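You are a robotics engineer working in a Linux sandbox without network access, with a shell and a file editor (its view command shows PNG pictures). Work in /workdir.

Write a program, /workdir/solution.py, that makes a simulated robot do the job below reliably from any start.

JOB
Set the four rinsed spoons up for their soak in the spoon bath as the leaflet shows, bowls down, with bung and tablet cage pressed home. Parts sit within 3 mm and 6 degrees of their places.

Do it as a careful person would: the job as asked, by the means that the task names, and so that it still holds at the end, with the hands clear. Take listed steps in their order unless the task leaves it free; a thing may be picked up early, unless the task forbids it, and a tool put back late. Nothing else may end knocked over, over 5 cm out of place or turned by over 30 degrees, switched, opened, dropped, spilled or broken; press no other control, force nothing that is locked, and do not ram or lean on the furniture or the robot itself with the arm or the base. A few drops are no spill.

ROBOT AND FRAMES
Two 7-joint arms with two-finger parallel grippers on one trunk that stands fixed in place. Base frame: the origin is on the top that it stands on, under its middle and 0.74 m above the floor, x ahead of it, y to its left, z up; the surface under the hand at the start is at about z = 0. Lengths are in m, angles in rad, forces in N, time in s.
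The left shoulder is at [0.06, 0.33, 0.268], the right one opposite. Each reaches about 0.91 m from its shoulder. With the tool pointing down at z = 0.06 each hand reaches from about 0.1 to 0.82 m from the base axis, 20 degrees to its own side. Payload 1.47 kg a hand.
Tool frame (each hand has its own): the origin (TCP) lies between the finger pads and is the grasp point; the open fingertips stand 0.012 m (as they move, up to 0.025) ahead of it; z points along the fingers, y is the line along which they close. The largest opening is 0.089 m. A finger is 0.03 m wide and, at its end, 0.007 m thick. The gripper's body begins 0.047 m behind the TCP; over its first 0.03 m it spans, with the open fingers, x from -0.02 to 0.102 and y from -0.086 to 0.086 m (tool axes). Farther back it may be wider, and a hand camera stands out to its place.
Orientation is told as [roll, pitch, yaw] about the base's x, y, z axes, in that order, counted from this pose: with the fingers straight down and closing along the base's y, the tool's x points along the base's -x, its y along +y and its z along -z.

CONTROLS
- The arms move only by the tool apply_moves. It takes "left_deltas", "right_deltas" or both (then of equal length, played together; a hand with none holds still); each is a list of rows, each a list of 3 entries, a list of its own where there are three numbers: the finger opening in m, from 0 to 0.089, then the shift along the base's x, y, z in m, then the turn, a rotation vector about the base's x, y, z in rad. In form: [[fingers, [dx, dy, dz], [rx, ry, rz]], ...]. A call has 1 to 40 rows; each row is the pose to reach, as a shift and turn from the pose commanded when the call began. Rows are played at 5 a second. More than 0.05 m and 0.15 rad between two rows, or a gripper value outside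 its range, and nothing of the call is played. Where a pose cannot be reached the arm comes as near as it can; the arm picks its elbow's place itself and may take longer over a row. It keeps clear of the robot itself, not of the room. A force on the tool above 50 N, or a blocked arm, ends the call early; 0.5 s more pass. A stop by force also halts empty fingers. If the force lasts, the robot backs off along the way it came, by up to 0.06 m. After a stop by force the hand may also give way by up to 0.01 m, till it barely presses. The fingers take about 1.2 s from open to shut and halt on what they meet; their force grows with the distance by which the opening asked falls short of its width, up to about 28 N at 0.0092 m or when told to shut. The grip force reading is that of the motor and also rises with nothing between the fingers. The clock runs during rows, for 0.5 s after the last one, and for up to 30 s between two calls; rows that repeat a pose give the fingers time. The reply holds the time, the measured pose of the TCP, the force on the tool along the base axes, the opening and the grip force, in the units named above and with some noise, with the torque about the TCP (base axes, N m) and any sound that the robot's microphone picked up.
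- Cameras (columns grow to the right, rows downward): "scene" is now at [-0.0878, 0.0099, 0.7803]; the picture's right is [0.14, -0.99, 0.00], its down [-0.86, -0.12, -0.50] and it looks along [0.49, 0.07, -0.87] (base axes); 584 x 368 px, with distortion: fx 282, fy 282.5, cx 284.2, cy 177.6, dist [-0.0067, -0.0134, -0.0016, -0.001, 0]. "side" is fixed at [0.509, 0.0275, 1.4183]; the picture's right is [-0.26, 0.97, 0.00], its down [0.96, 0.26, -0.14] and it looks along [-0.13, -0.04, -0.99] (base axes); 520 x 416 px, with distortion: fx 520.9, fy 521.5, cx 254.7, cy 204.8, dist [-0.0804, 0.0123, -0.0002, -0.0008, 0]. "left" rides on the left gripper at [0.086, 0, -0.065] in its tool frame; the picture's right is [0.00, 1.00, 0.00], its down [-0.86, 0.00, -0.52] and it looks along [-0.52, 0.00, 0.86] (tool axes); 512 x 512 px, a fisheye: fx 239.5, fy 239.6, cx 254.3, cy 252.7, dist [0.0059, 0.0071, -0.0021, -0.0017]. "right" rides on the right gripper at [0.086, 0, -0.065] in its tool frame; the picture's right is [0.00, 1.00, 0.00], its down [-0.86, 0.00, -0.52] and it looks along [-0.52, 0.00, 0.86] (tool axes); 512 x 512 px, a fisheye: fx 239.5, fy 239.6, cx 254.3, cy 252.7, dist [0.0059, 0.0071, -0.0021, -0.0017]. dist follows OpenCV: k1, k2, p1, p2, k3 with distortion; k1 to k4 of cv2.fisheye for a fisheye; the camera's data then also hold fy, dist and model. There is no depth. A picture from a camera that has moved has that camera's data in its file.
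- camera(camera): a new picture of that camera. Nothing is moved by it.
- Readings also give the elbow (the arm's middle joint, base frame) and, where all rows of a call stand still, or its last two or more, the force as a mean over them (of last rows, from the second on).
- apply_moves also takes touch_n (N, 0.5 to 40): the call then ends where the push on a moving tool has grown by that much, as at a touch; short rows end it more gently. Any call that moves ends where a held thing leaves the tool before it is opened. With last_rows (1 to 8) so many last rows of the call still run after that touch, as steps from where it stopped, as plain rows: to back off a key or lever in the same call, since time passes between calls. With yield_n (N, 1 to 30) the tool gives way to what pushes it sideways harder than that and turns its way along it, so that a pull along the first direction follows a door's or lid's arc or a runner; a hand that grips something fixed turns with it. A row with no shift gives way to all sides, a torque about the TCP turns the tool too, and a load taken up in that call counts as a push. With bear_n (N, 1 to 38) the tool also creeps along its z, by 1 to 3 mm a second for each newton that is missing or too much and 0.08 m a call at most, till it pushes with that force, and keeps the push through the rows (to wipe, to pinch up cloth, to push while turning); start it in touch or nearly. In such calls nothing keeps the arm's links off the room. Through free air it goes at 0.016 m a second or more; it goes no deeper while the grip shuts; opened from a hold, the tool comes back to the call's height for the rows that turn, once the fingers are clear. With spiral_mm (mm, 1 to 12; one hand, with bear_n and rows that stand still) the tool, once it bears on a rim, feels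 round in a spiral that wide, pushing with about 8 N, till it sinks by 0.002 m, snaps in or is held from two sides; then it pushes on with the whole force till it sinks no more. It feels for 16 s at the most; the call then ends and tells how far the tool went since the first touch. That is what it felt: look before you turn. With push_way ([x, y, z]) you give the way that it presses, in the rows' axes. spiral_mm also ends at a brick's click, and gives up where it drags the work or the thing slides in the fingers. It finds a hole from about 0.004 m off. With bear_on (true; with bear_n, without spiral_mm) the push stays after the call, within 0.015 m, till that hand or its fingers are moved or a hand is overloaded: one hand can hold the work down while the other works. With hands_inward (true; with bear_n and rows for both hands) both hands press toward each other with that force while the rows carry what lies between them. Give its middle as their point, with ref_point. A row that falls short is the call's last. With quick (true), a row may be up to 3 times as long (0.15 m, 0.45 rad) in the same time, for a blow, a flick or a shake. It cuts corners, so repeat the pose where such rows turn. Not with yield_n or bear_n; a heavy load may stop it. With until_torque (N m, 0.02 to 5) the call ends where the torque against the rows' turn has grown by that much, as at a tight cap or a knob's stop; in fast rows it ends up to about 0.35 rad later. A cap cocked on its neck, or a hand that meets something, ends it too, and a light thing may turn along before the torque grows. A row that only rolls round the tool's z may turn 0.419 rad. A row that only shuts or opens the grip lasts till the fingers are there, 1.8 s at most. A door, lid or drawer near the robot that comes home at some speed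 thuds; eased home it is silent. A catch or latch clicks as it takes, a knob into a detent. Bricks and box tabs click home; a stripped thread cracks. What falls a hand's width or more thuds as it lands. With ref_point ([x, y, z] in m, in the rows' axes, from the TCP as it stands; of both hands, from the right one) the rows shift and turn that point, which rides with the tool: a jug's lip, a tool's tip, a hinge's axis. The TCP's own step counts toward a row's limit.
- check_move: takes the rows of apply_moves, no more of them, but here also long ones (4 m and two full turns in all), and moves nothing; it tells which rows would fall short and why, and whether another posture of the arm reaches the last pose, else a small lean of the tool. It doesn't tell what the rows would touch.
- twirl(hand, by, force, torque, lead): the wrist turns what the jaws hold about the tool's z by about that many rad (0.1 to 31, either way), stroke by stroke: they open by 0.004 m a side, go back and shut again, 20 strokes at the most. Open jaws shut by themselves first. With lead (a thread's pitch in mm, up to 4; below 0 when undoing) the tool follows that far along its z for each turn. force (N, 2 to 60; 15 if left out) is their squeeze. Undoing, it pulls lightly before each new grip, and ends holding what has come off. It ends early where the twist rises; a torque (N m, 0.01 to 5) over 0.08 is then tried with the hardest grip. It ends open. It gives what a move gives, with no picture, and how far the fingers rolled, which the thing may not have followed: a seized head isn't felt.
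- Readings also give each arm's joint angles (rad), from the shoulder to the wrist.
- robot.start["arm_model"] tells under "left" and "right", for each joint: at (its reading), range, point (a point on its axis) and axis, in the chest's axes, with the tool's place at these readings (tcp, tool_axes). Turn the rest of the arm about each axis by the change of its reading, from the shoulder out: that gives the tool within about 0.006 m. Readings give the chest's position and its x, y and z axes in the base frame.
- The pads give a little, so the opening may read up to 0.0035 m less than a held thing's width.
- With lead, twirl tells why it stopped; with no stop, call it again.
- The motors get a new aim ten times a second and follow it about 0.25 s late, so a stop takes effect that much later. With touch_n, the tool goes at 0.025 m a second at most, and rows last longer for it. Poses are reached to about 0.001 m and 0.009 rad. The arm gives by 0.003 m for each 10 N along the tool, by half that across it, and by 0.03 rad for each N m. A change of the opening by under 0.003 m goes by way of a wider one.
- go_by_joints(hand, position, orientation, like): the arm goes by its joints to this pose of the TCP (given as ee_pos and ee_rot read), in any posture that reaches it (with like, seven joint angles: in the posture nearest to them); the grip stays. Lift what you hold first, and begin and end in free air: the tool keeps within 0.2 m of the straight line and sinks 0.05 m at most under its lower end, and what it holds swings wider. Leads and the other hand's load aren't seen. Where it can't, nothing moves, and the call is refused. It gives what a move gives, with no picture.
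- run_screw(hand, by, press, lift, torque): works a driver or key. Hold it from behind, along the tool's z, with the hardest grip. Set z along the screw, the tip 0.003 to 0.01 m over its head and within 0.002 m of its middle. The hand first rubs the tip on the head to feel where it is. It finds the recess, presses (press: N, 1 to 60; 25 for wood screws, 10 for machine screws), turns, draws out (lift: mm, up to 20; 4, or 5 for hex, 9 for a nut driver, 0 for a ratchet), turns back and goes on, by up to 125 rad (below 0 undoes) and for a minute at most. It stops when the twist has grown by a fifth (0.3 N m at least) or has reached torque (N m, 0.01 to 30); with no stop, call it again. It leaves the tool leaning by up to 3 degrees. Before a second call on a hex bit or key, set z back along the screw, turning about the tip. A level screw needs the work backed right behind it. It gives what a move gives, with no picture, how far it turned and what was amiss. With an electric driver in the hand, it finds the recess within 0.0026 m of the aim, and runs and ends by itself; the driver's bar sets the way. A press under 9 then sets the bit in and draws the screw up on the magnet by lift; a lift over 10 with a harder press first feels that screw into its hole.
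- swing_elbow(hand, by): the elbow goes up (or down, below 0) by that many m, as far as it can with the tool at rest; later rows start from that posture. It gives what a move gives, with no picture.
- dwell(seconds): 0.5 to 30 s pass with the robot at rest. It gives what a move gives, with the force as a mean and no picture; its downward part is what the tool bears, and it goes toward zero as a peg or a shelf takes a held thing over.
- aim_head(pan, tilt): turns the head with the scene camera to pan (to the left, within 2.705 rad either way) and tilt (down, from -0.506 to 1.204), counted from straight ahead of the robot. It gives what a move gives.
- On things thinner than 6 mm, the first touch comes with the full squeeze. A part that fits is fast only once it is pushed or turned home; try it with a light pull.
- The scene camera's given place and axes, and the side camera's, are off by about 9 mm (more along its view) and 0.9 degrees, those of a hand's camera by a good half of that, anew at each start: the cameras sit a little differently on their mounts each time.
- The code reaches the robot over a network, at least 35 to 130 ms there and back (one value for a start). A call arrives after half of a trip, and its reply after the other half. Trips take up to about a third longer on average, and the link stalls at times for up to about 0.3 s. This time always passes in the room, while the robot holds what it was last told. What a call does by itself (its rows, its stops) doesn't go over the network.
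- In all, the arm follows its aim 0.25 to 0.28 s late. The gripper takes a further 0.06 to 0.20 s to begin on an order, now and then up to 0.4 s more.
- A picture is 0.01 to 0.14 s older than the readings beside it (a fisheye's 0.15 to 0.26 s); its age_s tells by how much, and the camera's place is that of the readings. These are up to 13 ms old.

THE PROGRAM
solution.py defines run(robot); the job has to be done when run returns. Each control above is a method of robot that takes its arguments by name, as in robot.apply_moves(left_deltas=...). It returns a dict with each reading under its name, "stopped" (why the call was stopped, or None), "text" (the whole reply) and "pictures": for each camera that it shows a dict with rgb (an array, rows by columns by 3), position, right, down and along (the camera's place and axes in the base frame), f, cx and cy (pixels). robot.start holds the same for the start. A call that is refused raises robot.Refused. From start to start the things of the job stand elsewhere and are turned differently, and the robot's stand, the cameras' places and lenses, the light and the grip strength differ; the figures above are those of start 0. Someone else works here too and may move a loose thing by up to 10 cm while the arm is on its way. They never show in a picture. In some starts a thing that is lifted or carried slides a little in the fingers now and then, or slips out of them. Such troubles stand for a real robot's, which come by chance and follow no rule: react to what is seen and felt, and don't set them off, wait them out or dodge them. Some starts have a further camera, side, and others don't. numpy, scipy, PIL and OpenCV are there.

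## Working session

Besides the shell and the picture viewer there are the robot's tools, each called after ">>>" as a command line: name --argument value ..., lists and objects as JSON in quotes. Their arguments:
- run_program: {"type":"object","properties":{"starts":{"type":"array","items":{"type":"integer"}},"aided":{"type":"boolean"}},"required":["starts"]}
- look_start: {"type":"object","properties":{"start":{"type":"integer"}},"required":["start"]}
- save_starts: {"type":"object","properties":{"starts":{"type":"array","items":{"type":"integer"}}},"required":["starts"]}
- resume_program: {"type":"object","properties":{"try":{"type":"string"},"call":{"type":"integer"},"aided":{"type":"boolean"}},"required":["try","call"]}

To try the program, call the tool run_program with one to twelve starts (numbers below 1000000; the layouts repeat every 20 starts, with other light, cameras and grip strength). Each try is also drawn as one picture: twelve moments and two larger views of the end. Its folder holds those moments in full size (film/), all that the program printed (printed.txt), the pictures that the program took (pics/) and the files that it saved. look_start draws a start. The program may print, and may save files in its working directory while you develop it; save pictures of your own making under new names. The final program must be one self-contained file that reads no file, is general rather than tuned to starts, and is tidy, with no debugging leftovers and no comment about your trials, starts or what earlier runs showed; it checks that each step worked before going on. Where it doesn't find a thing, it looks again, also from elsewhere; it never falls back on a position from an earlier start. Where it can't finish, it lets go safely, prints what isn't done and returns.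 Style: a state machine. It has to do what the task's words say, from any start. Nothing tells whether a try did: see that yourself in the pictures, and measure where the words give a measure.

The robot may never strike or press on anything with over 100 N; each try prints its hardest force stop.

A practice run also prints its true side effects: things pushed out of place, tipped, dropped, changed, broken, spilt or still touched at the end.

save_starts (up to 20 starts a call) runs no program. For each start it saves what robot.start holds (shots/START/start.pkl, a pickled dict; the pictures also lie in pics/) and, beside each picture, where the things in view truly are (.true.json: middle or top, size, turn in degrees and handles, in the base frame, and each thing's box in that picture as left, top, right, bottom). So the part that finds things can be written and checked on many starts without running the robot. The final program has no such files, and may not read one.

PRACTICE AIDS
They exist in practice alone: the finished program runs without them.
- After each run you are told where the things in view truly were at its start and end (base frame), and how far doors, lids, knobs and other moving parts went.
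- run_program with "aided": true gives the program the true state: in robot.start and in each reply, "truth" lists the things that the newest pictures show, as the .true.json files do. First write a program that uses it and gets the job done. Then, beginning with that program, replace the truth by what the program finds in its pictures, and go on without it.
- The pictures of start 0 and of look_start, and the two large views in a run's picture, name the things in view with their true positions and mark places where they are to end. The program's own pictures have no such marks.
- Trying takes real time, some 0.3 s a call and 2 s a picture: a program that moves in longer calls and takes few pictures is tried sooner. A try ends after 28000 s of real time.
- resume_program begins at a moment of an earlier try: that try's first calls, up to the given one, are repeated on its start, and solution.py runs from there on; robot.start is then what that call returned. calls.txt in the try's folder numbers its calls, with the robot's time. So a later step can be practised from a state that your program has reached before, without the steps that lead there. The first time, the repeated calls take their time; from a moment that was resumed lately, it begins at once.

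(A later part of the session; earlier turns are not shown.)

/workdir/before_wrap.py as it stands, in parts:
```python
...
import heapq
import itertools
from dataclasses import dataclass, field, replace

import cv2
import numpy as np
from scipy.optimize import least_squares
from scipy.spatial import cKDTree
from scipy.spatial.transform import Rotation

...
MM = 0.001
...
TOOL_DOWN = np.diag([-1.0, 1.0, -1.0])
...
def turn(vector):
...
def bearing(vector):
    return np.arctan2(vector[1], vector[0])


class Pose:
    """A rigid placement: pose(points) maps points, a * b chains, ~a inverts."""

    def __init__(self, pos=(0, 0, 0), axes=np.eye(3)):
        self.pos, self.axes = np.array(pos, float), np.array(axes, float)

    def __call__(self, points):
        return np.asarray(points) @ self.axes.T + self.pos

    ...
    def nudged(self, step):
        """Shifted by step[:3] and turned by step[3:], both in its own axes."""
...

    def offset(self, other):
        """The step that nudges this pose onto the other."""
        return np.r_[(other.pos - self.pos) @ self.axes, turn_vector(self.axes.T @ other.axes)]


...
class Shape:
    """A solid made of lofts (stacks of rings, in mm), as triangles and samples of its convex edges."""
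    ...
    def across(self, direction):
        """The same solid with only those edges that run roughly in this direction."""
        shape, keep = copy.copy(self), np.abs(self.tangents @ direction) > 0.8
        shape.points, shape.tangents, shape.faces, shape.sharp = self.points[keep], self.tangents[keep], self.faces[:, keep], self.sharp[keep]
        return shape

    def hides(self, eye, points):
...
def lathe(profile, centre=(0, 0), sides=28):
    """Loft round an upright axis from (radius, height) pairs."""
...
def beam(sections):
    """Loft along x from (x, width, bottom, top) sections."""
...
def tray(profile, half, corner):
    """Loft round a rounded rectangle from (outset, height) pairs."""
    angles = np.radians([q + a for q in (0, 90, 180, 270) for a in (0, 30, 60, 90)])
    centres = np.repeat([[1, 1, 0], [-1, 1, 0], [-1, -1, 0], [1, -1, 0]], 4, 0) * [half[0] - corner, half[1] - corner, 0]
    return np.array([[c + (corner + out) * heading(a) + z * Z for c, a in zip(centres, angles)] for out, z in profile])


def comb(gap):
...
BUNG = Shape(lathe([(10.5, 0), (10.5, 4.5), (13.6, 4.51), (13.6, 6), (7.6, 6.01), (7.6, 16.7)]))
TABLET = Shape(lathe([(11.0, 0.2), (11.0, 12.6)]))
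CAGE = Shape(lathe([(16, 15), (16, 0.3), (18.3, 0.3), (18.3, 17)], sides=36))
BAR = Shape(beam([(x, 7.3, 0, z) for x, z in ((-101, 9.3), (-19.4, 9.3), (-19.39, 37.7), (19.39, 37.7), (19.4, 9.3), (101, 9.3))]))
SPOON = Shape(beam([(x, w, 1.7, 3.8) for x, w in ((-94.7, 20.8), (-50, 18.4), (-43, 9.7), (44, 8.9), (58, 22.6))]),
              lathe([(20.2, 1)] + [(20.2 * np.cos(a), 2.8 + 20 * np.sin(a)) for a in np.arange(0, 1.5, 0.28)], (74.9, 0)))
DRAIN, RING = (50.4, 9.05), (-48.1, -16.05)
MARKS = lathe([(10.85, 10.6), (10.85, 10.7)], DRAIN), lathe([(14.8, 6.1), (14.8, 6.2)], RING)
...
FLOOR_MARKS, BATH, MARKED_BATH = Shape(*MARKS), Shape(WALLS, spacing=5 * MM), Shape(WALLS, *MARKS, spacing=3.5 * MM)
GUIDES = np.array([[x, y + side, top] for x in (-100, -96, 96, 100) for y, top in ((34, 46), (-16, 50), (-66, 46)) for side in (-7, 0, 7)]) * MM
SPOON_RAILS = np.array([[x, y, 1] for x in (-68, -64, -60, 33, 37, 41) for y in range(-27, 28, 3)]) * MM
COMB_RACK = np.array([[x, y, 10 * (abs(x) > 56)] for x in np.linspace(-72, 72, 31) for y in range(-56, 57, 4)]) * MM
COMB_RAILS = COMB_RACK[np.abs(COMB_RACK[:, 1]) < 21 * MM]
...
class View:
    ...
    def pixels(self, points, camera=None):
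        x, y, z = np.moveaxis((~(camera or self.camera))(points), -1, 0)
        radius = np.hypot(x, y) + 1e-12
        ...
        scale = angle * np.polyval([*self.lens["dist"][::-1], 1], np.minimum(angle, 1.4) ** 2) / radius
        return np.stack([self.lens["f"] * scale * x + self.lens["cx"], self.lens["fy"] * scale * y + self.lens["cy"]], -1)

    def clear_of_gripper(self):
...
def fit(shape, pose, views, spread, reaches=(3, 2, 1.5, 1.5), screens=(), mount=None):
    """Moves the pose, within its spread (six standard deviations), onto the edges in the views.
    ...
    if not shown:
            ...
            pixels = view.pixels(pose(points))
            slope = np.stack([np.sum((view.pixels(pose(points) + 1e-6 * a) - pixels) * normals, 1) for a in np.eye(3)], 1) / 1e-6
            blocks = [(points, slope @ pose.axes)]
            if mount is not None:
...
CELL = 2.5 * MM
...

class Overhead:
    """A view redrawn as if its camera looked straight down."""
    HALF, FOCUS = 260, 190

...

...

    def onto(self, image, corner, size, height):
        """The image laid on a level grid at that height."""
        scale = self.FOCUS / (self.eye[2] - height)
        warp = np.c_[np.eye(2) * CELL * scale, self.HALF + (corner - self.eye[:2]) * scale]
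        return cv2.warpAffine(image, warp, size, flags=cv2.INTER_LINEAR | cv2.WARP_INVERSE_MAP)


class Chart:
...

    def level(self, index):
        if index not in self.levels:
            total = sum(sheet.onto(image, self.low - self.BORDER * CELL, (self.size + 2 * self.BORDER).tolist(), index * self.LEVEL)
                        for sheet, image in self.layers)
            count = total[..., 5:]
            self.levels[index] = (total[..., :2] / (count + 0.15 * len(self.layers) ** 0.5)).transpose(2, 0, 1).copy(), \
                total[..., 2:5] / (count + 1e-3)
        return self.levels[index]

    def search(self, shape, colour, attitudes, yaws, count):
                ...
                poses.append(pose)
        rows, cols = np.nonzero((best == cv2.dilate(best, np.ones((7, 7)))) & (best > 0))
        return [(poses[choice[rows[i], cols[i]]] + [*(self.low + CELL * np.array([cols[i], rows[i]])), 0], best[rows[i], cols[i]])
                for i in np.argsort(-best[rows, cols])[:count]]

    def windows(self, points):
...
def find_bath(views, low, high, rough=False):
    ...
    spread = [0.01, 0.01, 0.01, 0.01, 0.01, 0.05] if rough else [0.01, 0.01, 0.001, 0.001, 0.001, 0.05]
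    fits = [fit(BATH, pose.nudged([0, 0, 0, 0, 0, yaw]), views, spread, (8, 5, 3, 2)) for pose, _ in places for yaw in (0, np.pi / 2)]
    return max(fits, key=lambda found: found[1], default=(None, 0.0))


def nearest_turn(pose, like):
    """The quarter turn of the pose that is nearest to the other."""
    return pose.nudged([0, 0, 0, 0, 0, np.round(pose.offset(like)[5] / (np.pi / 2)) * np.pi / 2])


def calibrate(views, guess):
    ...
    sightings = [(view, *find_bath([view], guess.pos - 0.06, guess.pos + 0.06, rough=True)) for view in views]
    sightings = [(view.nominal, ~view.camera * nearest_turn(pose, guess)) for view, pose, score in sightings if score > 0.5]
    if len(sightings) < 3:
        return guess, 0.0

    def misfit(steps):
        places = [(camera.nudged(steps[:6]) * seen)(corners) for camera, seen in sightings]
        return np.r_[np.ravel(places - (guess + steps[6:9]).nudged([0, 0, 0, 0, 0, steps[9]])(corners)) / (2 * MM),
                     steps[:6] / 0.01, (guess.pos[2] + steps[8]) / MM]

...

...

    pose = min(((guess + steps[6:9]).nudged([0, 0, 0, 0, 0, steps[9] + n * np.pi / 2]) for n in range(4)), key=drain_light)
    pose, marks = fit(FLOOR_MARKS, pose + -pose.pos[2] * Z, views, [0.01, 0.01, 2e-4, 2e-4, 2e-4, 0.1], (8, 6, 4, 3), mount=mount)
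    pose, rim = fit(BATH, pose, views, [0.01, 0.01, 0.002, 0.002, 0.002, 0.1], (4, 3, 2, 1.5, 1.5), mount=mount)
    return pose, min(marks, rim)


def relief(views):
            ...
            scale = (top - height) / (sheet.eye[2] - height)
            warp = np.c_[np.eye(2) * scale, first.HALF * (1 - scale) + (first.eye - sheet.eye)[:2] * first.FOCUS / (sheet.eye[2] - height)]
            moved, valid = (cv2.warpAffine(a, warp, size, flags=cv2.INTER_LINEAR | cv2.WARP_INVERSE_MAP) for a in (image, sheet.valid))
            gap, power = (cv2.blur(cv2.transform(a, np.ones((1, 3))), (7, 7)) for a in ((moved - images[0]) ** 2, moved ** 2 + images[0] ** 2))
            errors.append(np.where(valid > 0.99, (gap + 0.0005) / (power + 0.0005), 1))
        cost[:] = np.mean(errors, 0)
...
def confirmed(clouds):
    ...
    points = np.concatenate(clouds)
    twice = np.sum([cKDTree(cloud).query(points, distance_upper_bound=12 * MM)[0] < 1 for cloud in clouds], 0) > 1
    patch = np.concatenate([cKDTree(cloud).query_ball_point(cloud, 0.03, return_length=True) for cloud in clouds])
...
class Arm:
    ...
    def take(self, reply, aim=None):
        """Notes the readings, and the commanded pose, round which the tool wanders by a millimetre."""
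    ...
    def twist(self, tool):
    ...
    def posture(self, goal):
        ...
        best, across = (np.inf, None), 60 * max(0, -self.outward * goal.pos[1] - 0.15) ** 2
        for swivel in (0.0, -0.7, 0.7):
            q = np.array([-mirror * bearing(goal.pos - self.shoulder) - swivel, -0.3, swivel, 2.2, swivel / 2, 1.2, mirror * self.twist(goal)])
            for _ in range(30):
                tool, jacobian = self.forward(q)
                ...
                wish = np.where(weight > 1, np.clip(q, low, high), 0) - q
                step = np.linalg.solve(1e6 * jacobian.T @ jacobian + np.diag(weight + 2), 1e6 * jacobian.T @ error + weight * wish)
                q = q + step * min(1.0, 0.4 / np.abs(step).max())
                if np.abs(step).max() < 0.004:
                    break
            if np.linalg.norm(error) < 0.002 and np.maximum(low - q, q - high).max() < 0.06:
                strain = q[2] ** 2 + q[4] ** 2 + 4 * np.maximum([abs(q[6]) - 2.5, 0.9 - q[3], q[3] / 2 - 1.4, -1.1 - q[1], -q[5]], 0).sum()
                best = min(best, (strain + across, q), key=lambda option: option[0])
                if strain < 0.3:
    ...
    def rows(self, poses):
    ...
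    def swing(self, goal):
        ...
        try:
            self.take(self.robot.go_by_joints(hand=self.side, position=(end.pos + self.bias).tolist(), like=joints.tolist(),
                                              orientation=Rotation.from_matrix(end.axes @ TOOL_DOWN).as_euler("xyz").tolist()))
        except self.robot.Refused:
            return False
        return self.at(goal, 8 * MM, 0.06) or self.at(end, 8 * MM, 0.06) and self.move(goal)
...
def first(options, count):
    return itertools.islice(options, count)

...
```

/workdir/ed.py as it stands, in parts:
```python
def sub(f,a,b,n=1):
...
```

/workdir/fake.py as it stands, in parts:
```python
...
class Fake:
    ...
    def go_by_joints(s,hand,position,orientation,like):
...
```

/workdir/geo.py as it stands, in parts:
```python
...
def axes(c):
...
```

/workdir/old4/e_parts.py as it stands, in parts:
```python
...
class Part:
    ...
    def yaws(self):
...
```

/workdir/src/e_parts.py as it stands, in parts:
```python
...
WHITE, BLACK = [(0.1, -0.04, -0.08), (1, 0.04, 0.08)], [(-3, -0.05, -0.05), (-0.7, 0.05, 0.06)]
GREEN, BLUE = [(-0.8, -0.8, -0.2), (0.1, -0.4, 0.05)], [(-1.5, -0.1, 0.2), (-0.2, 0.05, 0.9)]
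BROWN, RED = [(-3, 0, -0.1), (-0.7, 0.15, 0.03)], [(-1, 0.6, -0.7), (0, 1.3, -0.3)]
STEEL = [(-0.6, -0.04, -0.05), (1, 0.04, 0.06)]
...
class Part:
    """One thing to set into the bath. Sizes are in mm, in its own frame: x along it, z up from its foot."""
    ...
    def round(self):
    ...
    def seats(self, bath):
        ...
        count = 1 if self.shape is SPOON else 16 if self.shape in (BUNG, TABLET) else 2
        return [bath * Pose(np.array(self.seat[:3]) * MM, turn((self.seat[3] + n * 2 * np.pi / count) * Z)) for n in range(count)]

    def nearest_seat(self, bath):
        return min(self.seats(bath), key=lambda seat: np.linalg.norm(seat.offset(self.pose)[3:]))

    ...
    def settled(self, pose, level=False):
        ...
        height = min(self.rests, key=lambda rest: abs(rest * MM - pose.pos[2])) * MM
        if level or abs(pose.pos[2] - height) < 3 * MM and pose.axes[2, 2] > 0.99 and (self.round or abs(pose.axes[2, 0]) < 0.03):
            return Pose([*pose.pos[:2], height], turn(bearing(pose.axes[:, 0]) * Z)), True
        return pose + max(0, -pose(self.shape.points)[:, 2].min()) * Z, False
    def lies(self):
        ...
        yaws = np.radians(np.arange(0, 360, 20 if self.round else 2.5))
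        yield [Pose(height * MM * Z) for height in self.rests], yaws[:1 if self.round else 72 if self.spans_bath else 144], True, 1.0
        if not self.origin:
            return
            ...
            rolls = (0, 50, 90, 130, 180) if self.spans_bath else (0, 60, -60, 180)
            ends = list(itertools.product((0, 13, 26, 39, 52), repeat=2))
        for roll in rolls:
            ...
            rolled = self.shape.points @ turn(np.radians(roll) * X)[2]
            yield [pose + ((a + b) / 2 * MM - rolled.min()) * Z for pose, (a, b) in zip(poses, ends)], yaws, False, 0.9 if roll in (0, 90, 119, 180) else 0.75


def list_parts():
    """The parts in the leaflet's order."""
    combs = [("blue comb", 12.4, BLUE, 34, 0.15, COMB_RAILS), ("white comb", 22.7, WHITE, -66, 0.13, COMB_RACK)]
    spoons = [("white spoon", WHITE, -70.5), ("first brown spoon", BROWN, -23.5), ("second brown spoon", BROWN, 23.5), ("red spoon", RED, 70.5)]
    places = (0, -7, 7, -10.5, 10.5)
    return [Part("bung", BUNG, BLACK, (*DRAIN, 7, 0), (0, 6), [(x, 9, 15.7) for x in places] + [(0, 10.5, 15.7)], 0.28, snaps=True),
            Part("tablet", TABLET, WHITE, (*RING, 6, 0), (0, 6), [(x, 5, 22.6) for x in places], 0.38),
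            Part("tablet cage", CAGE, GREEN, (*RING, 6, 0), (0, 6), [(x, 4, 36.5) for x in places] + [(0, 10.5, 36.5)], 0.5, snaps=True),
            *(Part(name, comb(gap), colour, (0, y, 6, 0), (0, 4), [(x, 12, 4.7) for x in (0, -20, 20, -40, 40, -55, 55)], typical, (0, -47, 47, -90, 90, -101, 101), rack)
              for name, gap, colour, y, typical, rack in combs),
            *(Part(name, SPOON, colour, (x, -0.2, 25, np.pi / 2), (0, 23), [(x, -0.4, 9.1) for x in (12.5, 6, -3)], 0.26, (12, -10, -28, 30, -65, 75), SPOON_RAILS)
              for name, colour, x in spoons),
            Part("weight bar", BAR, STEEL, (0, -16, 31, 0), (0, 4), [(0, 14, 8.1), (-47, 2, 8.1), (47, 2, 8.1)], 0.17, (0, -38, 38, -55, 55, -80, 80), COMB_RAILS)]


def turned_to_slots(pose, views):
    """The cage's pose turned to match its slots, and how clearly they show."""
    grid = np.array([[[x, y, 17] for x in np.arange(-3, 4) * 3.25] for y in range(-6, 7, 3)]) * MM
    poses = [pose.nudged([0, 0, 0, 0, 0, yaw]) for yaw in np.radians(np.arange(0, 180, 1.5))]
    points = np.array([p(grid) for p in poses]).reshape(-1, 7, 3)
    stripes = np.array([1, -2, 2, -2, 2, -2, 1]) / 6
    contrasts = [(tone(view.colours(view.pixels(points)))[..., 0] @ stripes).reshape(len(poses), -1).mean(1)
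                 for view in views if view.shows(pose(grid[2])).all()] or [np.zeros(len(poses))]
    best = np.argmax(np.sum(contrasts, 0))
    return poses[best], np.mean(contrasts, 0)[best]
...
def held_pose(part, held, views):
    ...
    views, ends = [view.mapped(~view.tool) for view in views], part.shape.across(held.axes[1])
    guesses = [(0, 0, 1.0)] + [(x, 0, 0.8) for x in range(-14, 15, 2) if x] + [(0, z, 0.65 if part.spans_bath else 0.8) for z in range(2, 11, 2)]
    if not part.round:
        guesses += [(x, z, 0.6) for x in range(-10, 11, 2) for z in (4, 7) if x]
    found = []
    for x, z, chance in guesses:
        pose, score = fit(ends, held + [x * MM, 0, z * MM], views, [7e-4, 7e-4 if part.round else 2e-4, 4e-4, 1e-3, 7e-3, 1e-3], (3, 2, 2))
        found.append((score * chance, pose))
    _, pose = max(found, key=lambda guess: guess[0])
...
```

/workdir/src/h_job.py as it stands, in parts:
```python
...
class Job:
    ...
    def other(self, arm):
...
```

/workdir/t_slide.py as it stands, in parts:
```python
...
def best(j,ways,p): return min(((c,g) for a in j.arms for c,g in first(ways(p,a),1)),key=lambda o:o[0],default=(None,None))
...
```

```bash
cd /workdir; cat ed.py fake.py; sed -i 's/np\.linalg\.norm/norm/g; s/itertools\.product/product/g; s/itertools\.islice/islice/g' src/[a-h]_*.py
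cat > tmp_a.py <<'EOF'
from ed import sub
sub('a_geometry','''import itertools
from dataclasses import dataclass, field, replace

import cv2
import numpy as np
''','''from dataclasses import dataclass, field, replace
from itertools import islice, product

import cv2
import numpy as np
from numpy.linalg import norm
''')
sub('a_geometry','''    return np.arctan2(vector[1], vector[0])
''','''    return np.arctan2(vector[1], vector[0])


def distances(tree, points, limit):
    """From each point to the nearest one in the tree; infinite beyond the limit."""
    return tree.query(points, distance_upper_bound=limit)[0]


def within(tree, points, limit):
    return np.isfinite(distances(tree, points, limit))
''')
sub('a_geometry','''    def offset(self, other):''','''    def spun(self, angle):
        """Turned about its own z."""
        return self.nudged([0, 0, 0, 0, 0, angle])

    def offset(self, other):''')
sub('a_geometry','''        shape.points, shape.tangents, shape.faces, shape.sharp = self.points[keep], self.tangents[keep], self.faces[:, keep], self.sharp[keep]
        return shape
''','''        shape.points, shape.tangents = self.points[keep], self.tangents[keep]
        shape.faces, shape.sharp = self.faces[:, keep], self.sharp[keep]
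        return shape

    def same_spot(self, pose, other):
        """Whether the two poses put its middle over the same spot of the table."""
        return norm((pose(self.middle) - other(self.middle))[:2]) < 12 * MM
''')
sub('a_geometry','''    centres = np.repeat([[1, 1, 0], [-1, 1, 0], [-1, -1, 0], [1, -1, 0]], 4, 0) * [half[0] - corner, half[1] - corner, 0]
''','''    signs = np.repeat([[1, 1, 0], [-1, 1, 0], [-1, -1, 0], [1, -1, 0]], 4, 0)
    centres = signs * [half[0] - corner, half[1] - corner, 0]
''')
sub('a_geometry','''BAR = Shape(beam([(x, 7.3, 0, z) for x, z in ((-101, 9.3), (-19.4, 9.3), (-19.39, 37.7), (19.39, 37.7), (19.4, 9.3), (101, 9.3))]))
SPOON = Shape(beam([(x, w, 1.7, 3.8) for x, w in ((-94.7, 20.8), (-50, 18.4), (-43, 9.7), (44, 8.9), (58, 22.6))]),
              lathe([(20.2, 1)] + [(20.2 * np.cos(a), 2.8 + 20 * np.sin(a)) for a in np.arange(0, 1.5, 0.28)], (74.9, 0)))
''','''BAR_TOP = [(-101, 9.3), (-19.4, 9.3), (-19.39, 37.7), (19.39, 37.7), (19.4, 9.3), (101, 9.3)]
BAR = Shape(beam([(x, 7.3, 0, z) for x, z in BAR_TOP]))
BOWL = [(20.2, 1)] + [(20.2 * np.cos(a), 2.8 + 20 * np.sin(a)) for a in np.arange(0, 1.5, 0.28)]
SPOON = Shape(beam([(x, w, 1.7, 3.8) for x, w in ((-94.7, 20.8), (-50, 18.4), (-43, 9.7), (44, 8.9), (58, 22.6))]),
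              lathe(BOWL, (74.9, 0)))
''')
sub('a_geometry','''GUIDES = np.array([[x, y + side, top] for x in (-100, -96, 96, 100) for y, top in ((34, 46), (-16, 50), (-66, 46)) for side in (-7, 0, 7)]) * MM
''','''GUIDES = np.array([[x, y + side, top] for x in (-100, -96, 96, 100)
                   for y, top in ((34, 46), (-16, 50), (-66, 46)) for side in (-7, 0, 7)]) * MM
''')
# vision
sub('b_vision','''        return np.stack([self.lens["f"] * scale * x + self.lens["cx"], self.lens["fy"] * scale * y + self.lens["cy"]], -1)
''','''        cols, rows = self.lens["f"] * scale * x + self.lens["cx"], self.lens["fy"] * scale * y + self.lens["cy"]
        return np.stack([cols, rows], -1)
''')
sub('b_vision','''            slope = np.stack([np.sum((view.pixels(pose(points) + 1e-6 * a) - pixels) * normals, 1) for a in np.eye(3)], 1) / 1e-6
''','''            shifts = [view.pixels(pose(points) + 1e-6 * axis) - pixels for axis in (X, Y, Z)]
            slope = np.stack([np.sum(shift * normals, 1) for shift in shifts], 1) / 1e-6
''')
# search
sub('c_search','''            total = sum(sheet.onto(image, self.low - self.BORDER * CELL, (self.size + 2 * self.BORDER).tolist(), index * self.LEVEL)
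                        for sheet, image in self.layers)
            count = total[..., 5:]
            self.levels[index] = (total[..., :2] / (count + 0.15 * len(self.layers) ** 0.5)).transpose(2, 0, 1).copy(), \\
                total[..., 2:5] / (count + 1e-3)
''','''            corner, size = self.low - self.BORDER * CELL, (self.size + 2 * self.BORDER).tolist()
            total = sum(sheet.onto(image, corner, size, index * self.LEVEL) for sheet, image in self.layers)
            count = total[..., 5:]
            edges = total[..., :2] / (count + 0.15 * len(self.layers) ** 0.5)
            self.levels[index] = edges.transpose(2, 0, 1).copy(), total[..., 2:5] / (count + 1e-3)
''')
sub('c_search','''    def level(self, index):
''','''    def level(self, index):
        """The mean edge directions and tones at that level."""
''')
sub('c_search','''        rows, cols = np.nonzero((best == cv2.dilate(best, np.ones((7, 7)))) & (best > 0))
        return [(poses[choice[rows[i], cols[i]]] + [*(self.low + CELL * np.array([cols[i], rows[i]])), 0], best[rows[i], cols[i]])
                for i in np.argsort(-best[rows, cols])[:count]]
''','''        peaks = (best == cv2.dilate(best, np.ones((7, 7)))) & (best > 0)
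        spots, choices, scores = self.low + CELL * np.argwhere(peaks)[:, ::-1], choice[peaks], best[peaks]
        return [(poses[choices[i]] + [*spots[i], 0], scores[i]) for i in np.argsort(-scores)[:count]]
''')
sub('c_search','''    fits = [fit(BATH, pose.nudged([0, 0, 0, 0, 0, yaw]), views, spread, (8, 5, 3, 2)) for pose, _ in places for yaw in (0, np.pi / 2)]
''','''    fits = [fit(BATH, pose.spun(yaw), views, spread, (8, 5, 3, 2)) for pose, _ in places for yaw in (0, np.pi / 2)]
''')
sub('c_search','''    return pose.nudged([0, 0, 0, 0, 0, np.round(pose.offset(like)[5] / (np.pi / 2)) * np.pi / 2])
''','''    return pose.spun(np.round(pose.offset(like)[5] / (np.pi / 2)) * np.pi / 2)
''')
sub('c_search','''    sightings = [(view.nominal, ~view.camera * nearest_turn(pose, guess)) for view, pose, score in sightings if score > 0.5]
''','''    sightings = [(view.nominal, ~view.camera * nearest_turn(pose, guess))
                 for view, pose, score in sightings if score > 0.5]
''')
sub('c_search','''(guess + steps[6:9]).nudged([0, 0, 0, 0, 0, steps[9]])(corners)''','''(guess + steps[6:9]).spun(steps[9])(corners)''')
sub('c_search','''    pose = min(((guess + steps[6:9]).nudged([0, 0, 0, 0, 0, steps[9] + n * np.pi / 2]) for n in range(4)), key=drain_light)
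    pose, marks = fit(FLOOR_MARKS, pose + -pose.pos[2] * Z, views, [0.01, 0.01, 2e-4, 2e-4, 2e-4, 0.1], (8, 6, 4, 3), mount=mount)
''','''    pose = min(((guess + steps[6:9]).spun(steps[9] + n * np.pi / 2) for n in range(4)), key=drain_light)
    pose += -pose.pos[2] * Z
    pose, marks = fit(FLOOR_MARKS, pose, views, [0.01, 0.01, 2e-4, 2e-4, 2e-4, 0.1], (8, 6, 4, 3), mount=mount)
''')
sub('c_search','''        warp = np.c_[np.eye(2) * CELL * scale, self.HALF + (corner - self.eye[:2]) * scale]
        return cv2.warpAffine(image, warp, size, flags=cv2.INTER_LINEAR | cv2.WARP_INVERSE_MAP)
''','''        return resampled(image, CELL * scale, self.HALF + (corner - self.eye[:2]) * scale, size)
''')
sub('c_search','''class Overhead:
''','''def resampled(image, step, origin, size):
    """The image on a grid of that size, which begins at the origin and has that step, both in pixels."""
    return cv2.warpAffine(image, np.c_[np.eye(2) * step, origin], size, flags=cv2.INTER_LINEAR | cv2.WARP_INVERSE_MAP)


class Overhead:
''')
sub('c_search','''            warp = np.c_[np.eye(2) * scale, first.HALF * (1 - scale) + (first.eye - sheet.eye)[:2] * first.FOCUS / (sheet.eye[2] - height)]
            moved, valid = (cv2.warpAffine(a, warp, size, flags=cv2.INTER_LINEAR | cv2.WARP_INVERSE_MAP) for a in (image, sheet.valid))
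            gap, power = (cv2.blur(cv2.transform(a, np.ones((1, 3))), (7, 7)) for a in ((moved - images[0]) ** 2, moved ** 2 + images[0] ** 2))
''','''            origin = first.HALF * (1 - scale) + (first.eye - sheet.eye)[:2] * first.FOCUS / (sheet.eye[2] - height)
            moved, valid = (resampled(layer, scale, origin, size) for layer in (image, sheet.valid))
            gap, power = (cv2.blur(cv2.transform(squares, np.ones((1, 3))), (7, 7))
                          for squares in ((moved - images[0]) ** 2, moved ** 2 + images[0] ** 2))
''')
sub('c_search','''cKDTree(cloud).query(points, distance_upper_bound=12 * MM)[0] < 1 for''','''within(cKDTree(cloud), points, 12 * MM) for''')
# arm
sub('d_arm','''        for swivel in (0.0, -0.7, 0.7):
            q = np.array([-mirror * bearing(goal.pos - self.shoulder) - swivel, -0.3, swivel, 2.2, swivel / 2, 1.2, mirror * self.twist(goal)])
''','''        pan, roll = -mirror * bearing(goal.pos - self.shoulder), mirror * self.twist(goal)
        for swivel in (0.0, -0.7, 0.7):
            q = np.array([pan - swivel, -0.3, swivel, 2.2, swivel / 2, 1.2, roll])
''')
sub('d_arm','''                step = np.linalg.solve(1e6 * jacobian.T @ jacobian + np.diag(weight + 2), 1e6 * jacobian.T @ error + weight * wish)
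''','''                step = np.linalg.solve(1e6 * jacobian.T @ jacobian + np.diag(weight + 2),
                                       1e6 * jacobian.T @ error + weight * wish)
''')
sub('d_arm','''                strain = q[2] ** 2 + q[4] ** 2 + 4 * np.maximum([abs(q[6]) - 2.5, 0.9 - q[3], q[3] / 2 - 1.4, -1.1 - q[1], -q[5]], 0).sum()
''','''                beyond_ease = [abs(q[6]) - 2.5, 0.9 - q[3], q[3] / 2 - 1.4, -1.1 - q[1], -q[5]]
                strain = q[2] ** 2 + q[4] ** 2 + 4 * np.maximum(beyond_ease, 0).sum()
''')
sub('d_arm','''        try:
            self.take(self.robot.go_by_joints(hand=self.side, position=(end.pos + self.bias).tolist(), like=joints.tolist(),
                                              orientation=Rotation.from_matrix(end.axes @ TOOL_DOWN).as_euler("xyz").tolist()))
''','''        angles = Rotation.from_matrix(end.axes @ TOOL_DOWN).as_euler("xyz")
        try:
            self.take(self.robot.go_by_joints(hand=self.side, position=(end.pos + self.bias).tolist(),
                                              orientation=angles.tolist(), like=joints.tolist()))
''')
# parts
sub('e_parts','''        return [bath * Pose(np.array(self.seat[:3]) * MM, turn((self.seat[3] + n * 2 * np.pi / count) * Z)) for n in range(count)]
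''','''        *place, yaw = self.seat
        return [bath * Pose(np.array(place) * MM, turn((yaw + n * 2 * np.pi / count) * Z)) for n in range(count)]
''')
sub('e_parts','''        if level or abs(pose.pos[2] - height) < 3 * MM and pose.axes[2, 2] > 0.99 and (self.round or abs(pose.axes[2, 0]) < 0.03):
''','''        upright = pose.axes[2, 2] > 0.99 and (self.round or abs(pose.axes[2, 0]) < 0.03)
        if level or upright and abs(pose.pos[2] - height) < 3 * MM:
''')
sub('e_parts','''        yield [Pose(height * MM * Z) for height in self.rests], yaws[:1 if self.round else 72 if self.spans_bath else 144], True, 1.0
''','''        distinct = yaws[:1] if self.round else yaws[:len(yaws) // 2] if self.spans_bath else yaws
        yield [Pose(height * MM * Z) for height in self.rests], distinct, True, 1.0
''')
sub('e_parts','''            yield [pose + ((a + b) / 2 * MM - rolled.min()) * Z for pose, (a, b) in zip(poses, ends)], yaws, False, 0.9 if roll in (0, 90, 119, 180) else 0.75
''','''            attitudes = [pose + ((a + b) / 2 * MM - rolled.min()) * Z for pose, (a, b) in zip(poses, ends)]
            yield attitudes, yaws, False, 0.9 if roll in (0, 90, 119, 180) else 0.75
''')
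import re
s=open('src/e_parts.py').read()
a=s.index('def list_parts():');b=s.index('def turned_to_slots')
s=s[:a]+'''def list_parts():
    """The parts in the leaflet's order."""
    across = (0, -7, 7, -10.5, 10.5)
    bung = Part("bung", BUNG, BLACK, seat=(*DRAIN, 7, 0), rests=(0, 6), typical=0.28, snaps=True,
                holds=[(x, 9, 15.7) for x in across] + [(0, 10.5, 15.7)])
    tablet = Part("tablet", TABLET, WHITE, seat=(*RING, 6, 0), rests=(0, 6), typical=0.38,
                  holds=[(x, 5, 22.6) for x in across])
    cage = Part("tablet cage", CAGE, GREEN, seat=(*RING, 6, 0), rests=(0, 6), typical=0.5, snaps=True,
                holds=[(x, 4, 36.5) for x in across] + [(0, 10.5, 36.5)])
    combs = [Part(name, comb(gap), colour, seat=(0, y, 6, 0), rests=(0, 4), typical=typical, rack=rack,
                  holds=[(x, 12, 4.7) for x in (0, -20, 20, -40, 40, -55, 55)],
                  pinches=(0, -47, 47, -90, 90, -101, 101))
             for name, gap, colour, y, typical, rack in (("blue comb", 12.4, BLUE, 34, 0.15, COMB_RAILS),
                                                         ("white comb", 22.7, WHITE, -66, 0.13, COMB_RACK))]
    spoons = [Part(name, SPOON, colour, seat=(x, -0.2, 25, np.pi / 2), rests=(0, 23), typical=0.26, rack=SPOON_RAILS,
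                   holds=[(along, -0.4, 9.1) for along in (12.5, 6, -3)], pinches=(12, -10, -28, 30, -65, 75))
              for name, colour, x in (("white spoon", WHITE, -70.5), ("first brown spoon", BROWN, -23.5),
                                      ("second brown spoon", BROWN, 23.5), ("red spoon", RED, 70.5))]
    bar = Part("weight bar", BAR, STEEL, seat=(0, -16, 31, 0), rests=(0, 4), typical=0.17, rack=COMB_RAILS,
               holds=[(0, 14, 8.1), (-47, 2, 8.1), (47, 2, 8.1)], pinches=(0, -38, 38, -55, 55, -80, 80))
    return [bung, tablet, cage, *combs, *spoons, bar]


'''+s[b:]
open('src/e_parts.py','w').write(s)
sub('e_parts','''    guesses = [(0, 0, 1.0)] + [(x, 0, 0.8) for x in range(-14, 15, 2) if x] + [(0, z, 0.65 if part.spans_bath else 0.8) for z in range(2, 11, 2)]
''','''    guesses = [(0, 0, 1.0)] + [(x, 0, 0.8) for x in range(-14, 15, 2) if x]
    guesses += [(0, z, 0.65 if part.spans_bath else 0.8) for z in range(2, 11, 2)]
''')
sub('e_parts','''    found = []
    for x, z, chance in guesses:
        pose, score = fit(ends, held + [x * MM, 0, z * MM], views, [7e-4, 7e-4 if part.round else 2e-4, 4e-4, 1e-3, 7e-3, 1e-3], (3, 2, 2))
''','''    found, spread = [], [7e-4, 7e-4 if part.round else 2e-4, 4e-4, 1e-3, 7e-3, 1e-3]
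    for x, z, chance in guesses:
        pose, score = fit(ends, held + [x * MM, 0, z * MM], views, spread, (3, 2, 2))
''')
EOF
python3 tmp_a.py; for f in src/[a-h]_*.py; do awk -v f=$(basename $f .py) 'length>120 {print f":"NR": "$0}' $f; done; grep -n "distance_upper_bound\|nudged(\[0, 0, 0, 0, 0" src/[a-h]_*.py | cut -c1-60
```

```text
def sub(f,a,b,n=1):
    p='/workdir/src/'+f+'.py';s=open(p).read();assert s.count(a)==n,(f,a[:60],s.count(a));open(p,'w').write(s.replace(a,b))
"""offline stand-in: kinematic robot that replays the pictures of a recorded survey"""
from T import *
import S
class Fake:
    class Refused(Exception): pass
    def __init__(s,d,start):
        s.start=pickle.load(open(f'shots/{start}/start.pkl','rb'));s.state={k:v for k,v in s.start.items() if k.startswith(('left','right'))};s.P=pics(d);s.i=0
    def r(s): return dict(s.state,stopped=None,time=0,text='')
    def go_by_joints(s,hand,position,orientation,like):
        s.state[hand+'_ee_pos']=position;s.state[hand+'_ee_rot']=orientation;return s.r()
    def apply_moves(s,**k):
        for h in('left','right'):
            if h+'_deltas' in k:
                g,d,r=k[h+'_deltas'][-1];s.state[h+'_ee_pos']=(np.array(s.state[h+'_ee_pos'])+d).tolist();s.state[h+'_grip_width']=g
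                s.state[h+'_ee_rot']=(Rotation.from_rotvec(r)*Rotation.from_euler('xyz',s.state[h+'_ee_rot'])).as_euler('xyz').tolist()
        return s.r()
    def dwell(s,seconds): return s.r()
    def check_move(s,**k): return dict(text='ok')
    def camera(s,camera):
        e=s.P[s.i];s.i+=1;c=json.load(open(e['file'][:-4]+'.json'));c['rgb']=cv2.imread(e['file'])[:,:,::-1];return dict(pictures={camera:c})
if __name__=='__main__':
    f=Fake(sys.argv[1],sys.argv[2]);j=Job(f);t=time.time();j.survey();print('survey',time.time()-t,len(j.clutter))
    for p in j.parts:
        j.part=p;t=time.time();g=j.plan();tool=p.pose*g.hold;t1=time.time()
        j.travel(g.arm,tool.nudged([0,0,-.11,0,0,0]))
        print(p.name,p.pose.pos*1000,g.arm.side,'yaw %.2f pitch %.2f'%(tool_yaw(tool.axes),np.arcsin(tool.axes[2,0])),g.hold.pos*1000,g.opening,'gap %.1f'%(1000*clearance(tool,g.opening,j.obstacles())),'%.1f %.1f'%(t1-t,time.time()-t1))
        print('    seats',[(round(c,1),round(1000*clearance(q*g.hold,g.width+RELEASE_GAP,j.obstacles()),1)) for c,q in j.best_seats(g.arm,g.hold,g.width,j.obstacles())])
        j.grasp=g;j.held=~g.hold;t=time.time();fp=j.free_places();print('    free',(fp[0]*j.held).pos*1000,round(time.time()-t,1));j.held=None
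        p.pose=p.seats(j.bath)[0];p.seated=True
f_plan:22:     rings += [radius * circle + [*arm.shoulder[:2], top] for arm in arms for radius, top in ((0.062, 0.33), (0.071, 0.015))]
f_plan:27:     """The fingers, palm, camera and wrist, and the way they came: (x from, x to, half width, front, margin) in the tool's frame."""
f_plan:30:     body = [(-0.02, 0.02, 0.057, -0.047, 4 * MM), (0, 0.11, 0.02, -0.047, 4 * MM), (-0.048, 0.048, 0.057, -0.077, 6 * MM)]
f_plan:37:                      product(np.linspace(low, high, 7), np.linspace(-half, half, 7), front - np.arange(0, 0.07, 0.015))])
f_plan:62:     """Yields the (cost, item) options, the cheapest first; each extra cost of an item is worked out only when needed."""
f_plan:130:     """Poses of the tool, in the part's frame, at which the shut fingertips stand on a low stretch of it; each with its cost."""
f_plan:134:         tool = Pose(part.pose(cloud[np.abs(cloud[:, 0] - x * MM) < 15 * MM].mean(0)), tool_axes(yaw)).nudged([aside * MM, 0, 0, 0, 0, 0])
f_plan:154:     return cheapest([(10 - 200 * room(0.8 * shift).mean() + 5 * norm(points.mean(0) + shift - MIDDLE) + 5 * norm(shift), shift)
f_plan:165:     return min((replace(other, arm=grasp.arm) for other in pinch_grasps(replace(part, pose=pose), floor)), default=grasp, key=lambda other:
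f_plan:166:                unlikeness(tool, pose * other.hold) + 30 * abs(other.opening - other.width - grasp.opening + grasp.width))
f_plan:204:         options.append((sum(2 + (pose * grasp.hold).axes[:, 2] @ [-0.4, 1.5 * grasp.arm.outward, 0.8] for grasp in grasps), pose))
f_plan:207:         way = [(pose * taking.hold).back(STANDBY) + aside * taking.arm.outward * Y for aside in np.linspace(0, ASIDE, 5)]
f_plan:211:     return cheapest(options, risk, lambda pose: sum(grasp.arm.posture(pose * grasp.hold)[0] for grasp in grasps), limit=9)
f_plan:228:         costs = [crowding(min(clearance(pose, arm.width, obstacles), tree.query(pose(load), distance_upper_bound=0.04)[0].min()) - 6 * MM)
g_table:34:         others = [other.pose(other.shape.cloud) for other in self.others(part) if not (other.seated and other.seat == part.seat)]
g_table:67:         in_parts = sum(np.mean(other.shape.tree.query((~other.pose)(skin), distance_upper_bound=4 * MM)[0] < 1) for other in self.others(part))
g_table:70:         in_racks = np.mean(cKDTree(self.fixtures * squash).query((skin + 13 * MM * Z) * squash, distance_upper_bound=3.5 * MM)[0] < 1)
g_table:96:             score *= self.chance(part, pose) * (self.support(part, pose, others) * part.trust(pose) if part.origin else 1)
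g_table:104:             places = (place for place in chart.search(part.shape, part.colour, attitudes, yaws, 40) if self.chance(part, place[0]) > 0.3)
g_table:109:             return max(agreement for other, _, agreement, _ in found if norm((other(middle) - pose(middle))[:2]) < 12 * MM)
g_table:120:             pose, score = fit(MARKED_BATH, nearest_turn(pose or self.bath, self.bath), views[-1:], spread, (4, 2.5, 1.5))
g_table:143:         return cheapest(options, lambda seat: crowding(clearance(seat * hold, grasp.width + RELEASE_GAP, obstacles) + 2 * MM),
g_table:158:             repeats = sum(0.3 + 2 * np.exp(-4 * unlikeness(tool, old) ** 2) for arm, old in part.failed if arm is grasp.arm)
g_table:167:                         lambda grasp: max(grasp.arm.posture((pose * grasp.hold).back(back))[0] for back in (0, STANDBY)), sequel, limit=35)
g_table:175:             grasps += [grasp for grasp in upright_grasps(part, bearing((~pose)(column))) if (pose * grasp.hold).axes[2, 2] < -0.55
g_table:190:                   for cost, shift in first(drags(part.pose(some(part.shape.cloud, 80)), obstacles), 8) for extra, hold in holds]
g_table:209:             options += [(2 * crowding(gap / 4) + 3 * norm(place - MIDDLE) + 0.2 * abs(arm.twist(tool + place)), tool + place)
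h_job:6: STATIONS = [([0.38, 0.40, 0.37], -1.6, 0.45), ([0.28, 0.24, 0.35], 0.0, 0.4), ([0.44, 0.22, 0.36], 1.6, 0.45), ([0.30, 0.02, 0.34], -0.9, 0.3)]
h_job:61:         return any(arm.swing(backed(goal, height)) and arm.can_follow([goal]) for height in (HIGH, 0.2)) and arm.move(goal)
h_job:66:         options = cheapest(options, lambda option: crowding(min(clearance(pose, WIDE, obstacles) for pose in option[1]) - 15 * MM),
h_job:81:             options.append((4 * (height + inward) + norm(eye - arm.shoulder) + 0.5 * (side_on != bool(twist)), (arm, poses)))
h_job:89:             for arm, swerve, height, away in product(self.arms, (0, -0.35, 0.35, -0.7, 0.7), (0.17, 0.21, 0.27), (0.17, 0.12, 0.07)):
h_job:195:                 eye = guess.pos * [1, 1, 0] - distance * heading(arm.facing(guess.pos) + twist * arm.outward) + height * Z
h_job:292:             return self.withdraw if self.arm.reply["stopped"] and self.table.gap(part, self.grasp) > 3 * MM else self.retreat
h_job:297:         doubtful = part.shape is SPOON and part.gripped and self.grasp.upright and not (part.level and part.pose.pos[2] < 5 * MM)
h_job:346:             pose, score = refine(part, part.pose, views, np.r_[(4 - 3 * closing) * MM, 0.015 + 0.06 * closing], reaches=(12, 7, 4, 2.5, 1.5))
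h_job:388:         """Feels for the wall with one end of a comb or the bar, then dips that end into its slot and levels the part."""
h_job:423:         home = "snap" in heard if part.snaps else arm.tool.pos[2] - goal.pos[2] < (2.5 if part.round else 3.5 if part.spans_bath else 8) * MM
src/a_geometry.py:47:    return tree.query(points, distance_
src/a_geometry.py:82:        return self.nudged([0, 0, 0, 0,
src/e_parts.py:119:    poses = [pose.nudged([0, 0, 0, 0, 0, 
src/f_plan.py:146:        return tree.query((points + shift)
src/f_plan.py:228:        costs = [crowding(min(clearance(po
src/g_table.py:67:        in_parts = sum(np.mean(other.shape
src/g_table.py:70:        in_racks = np.mean(cKDTree(self.fi
src/g_table.py:77:        gaps = np.minimum(heights, others.
src/g_table.py:208:            room = tree.query((grid[:, No
```

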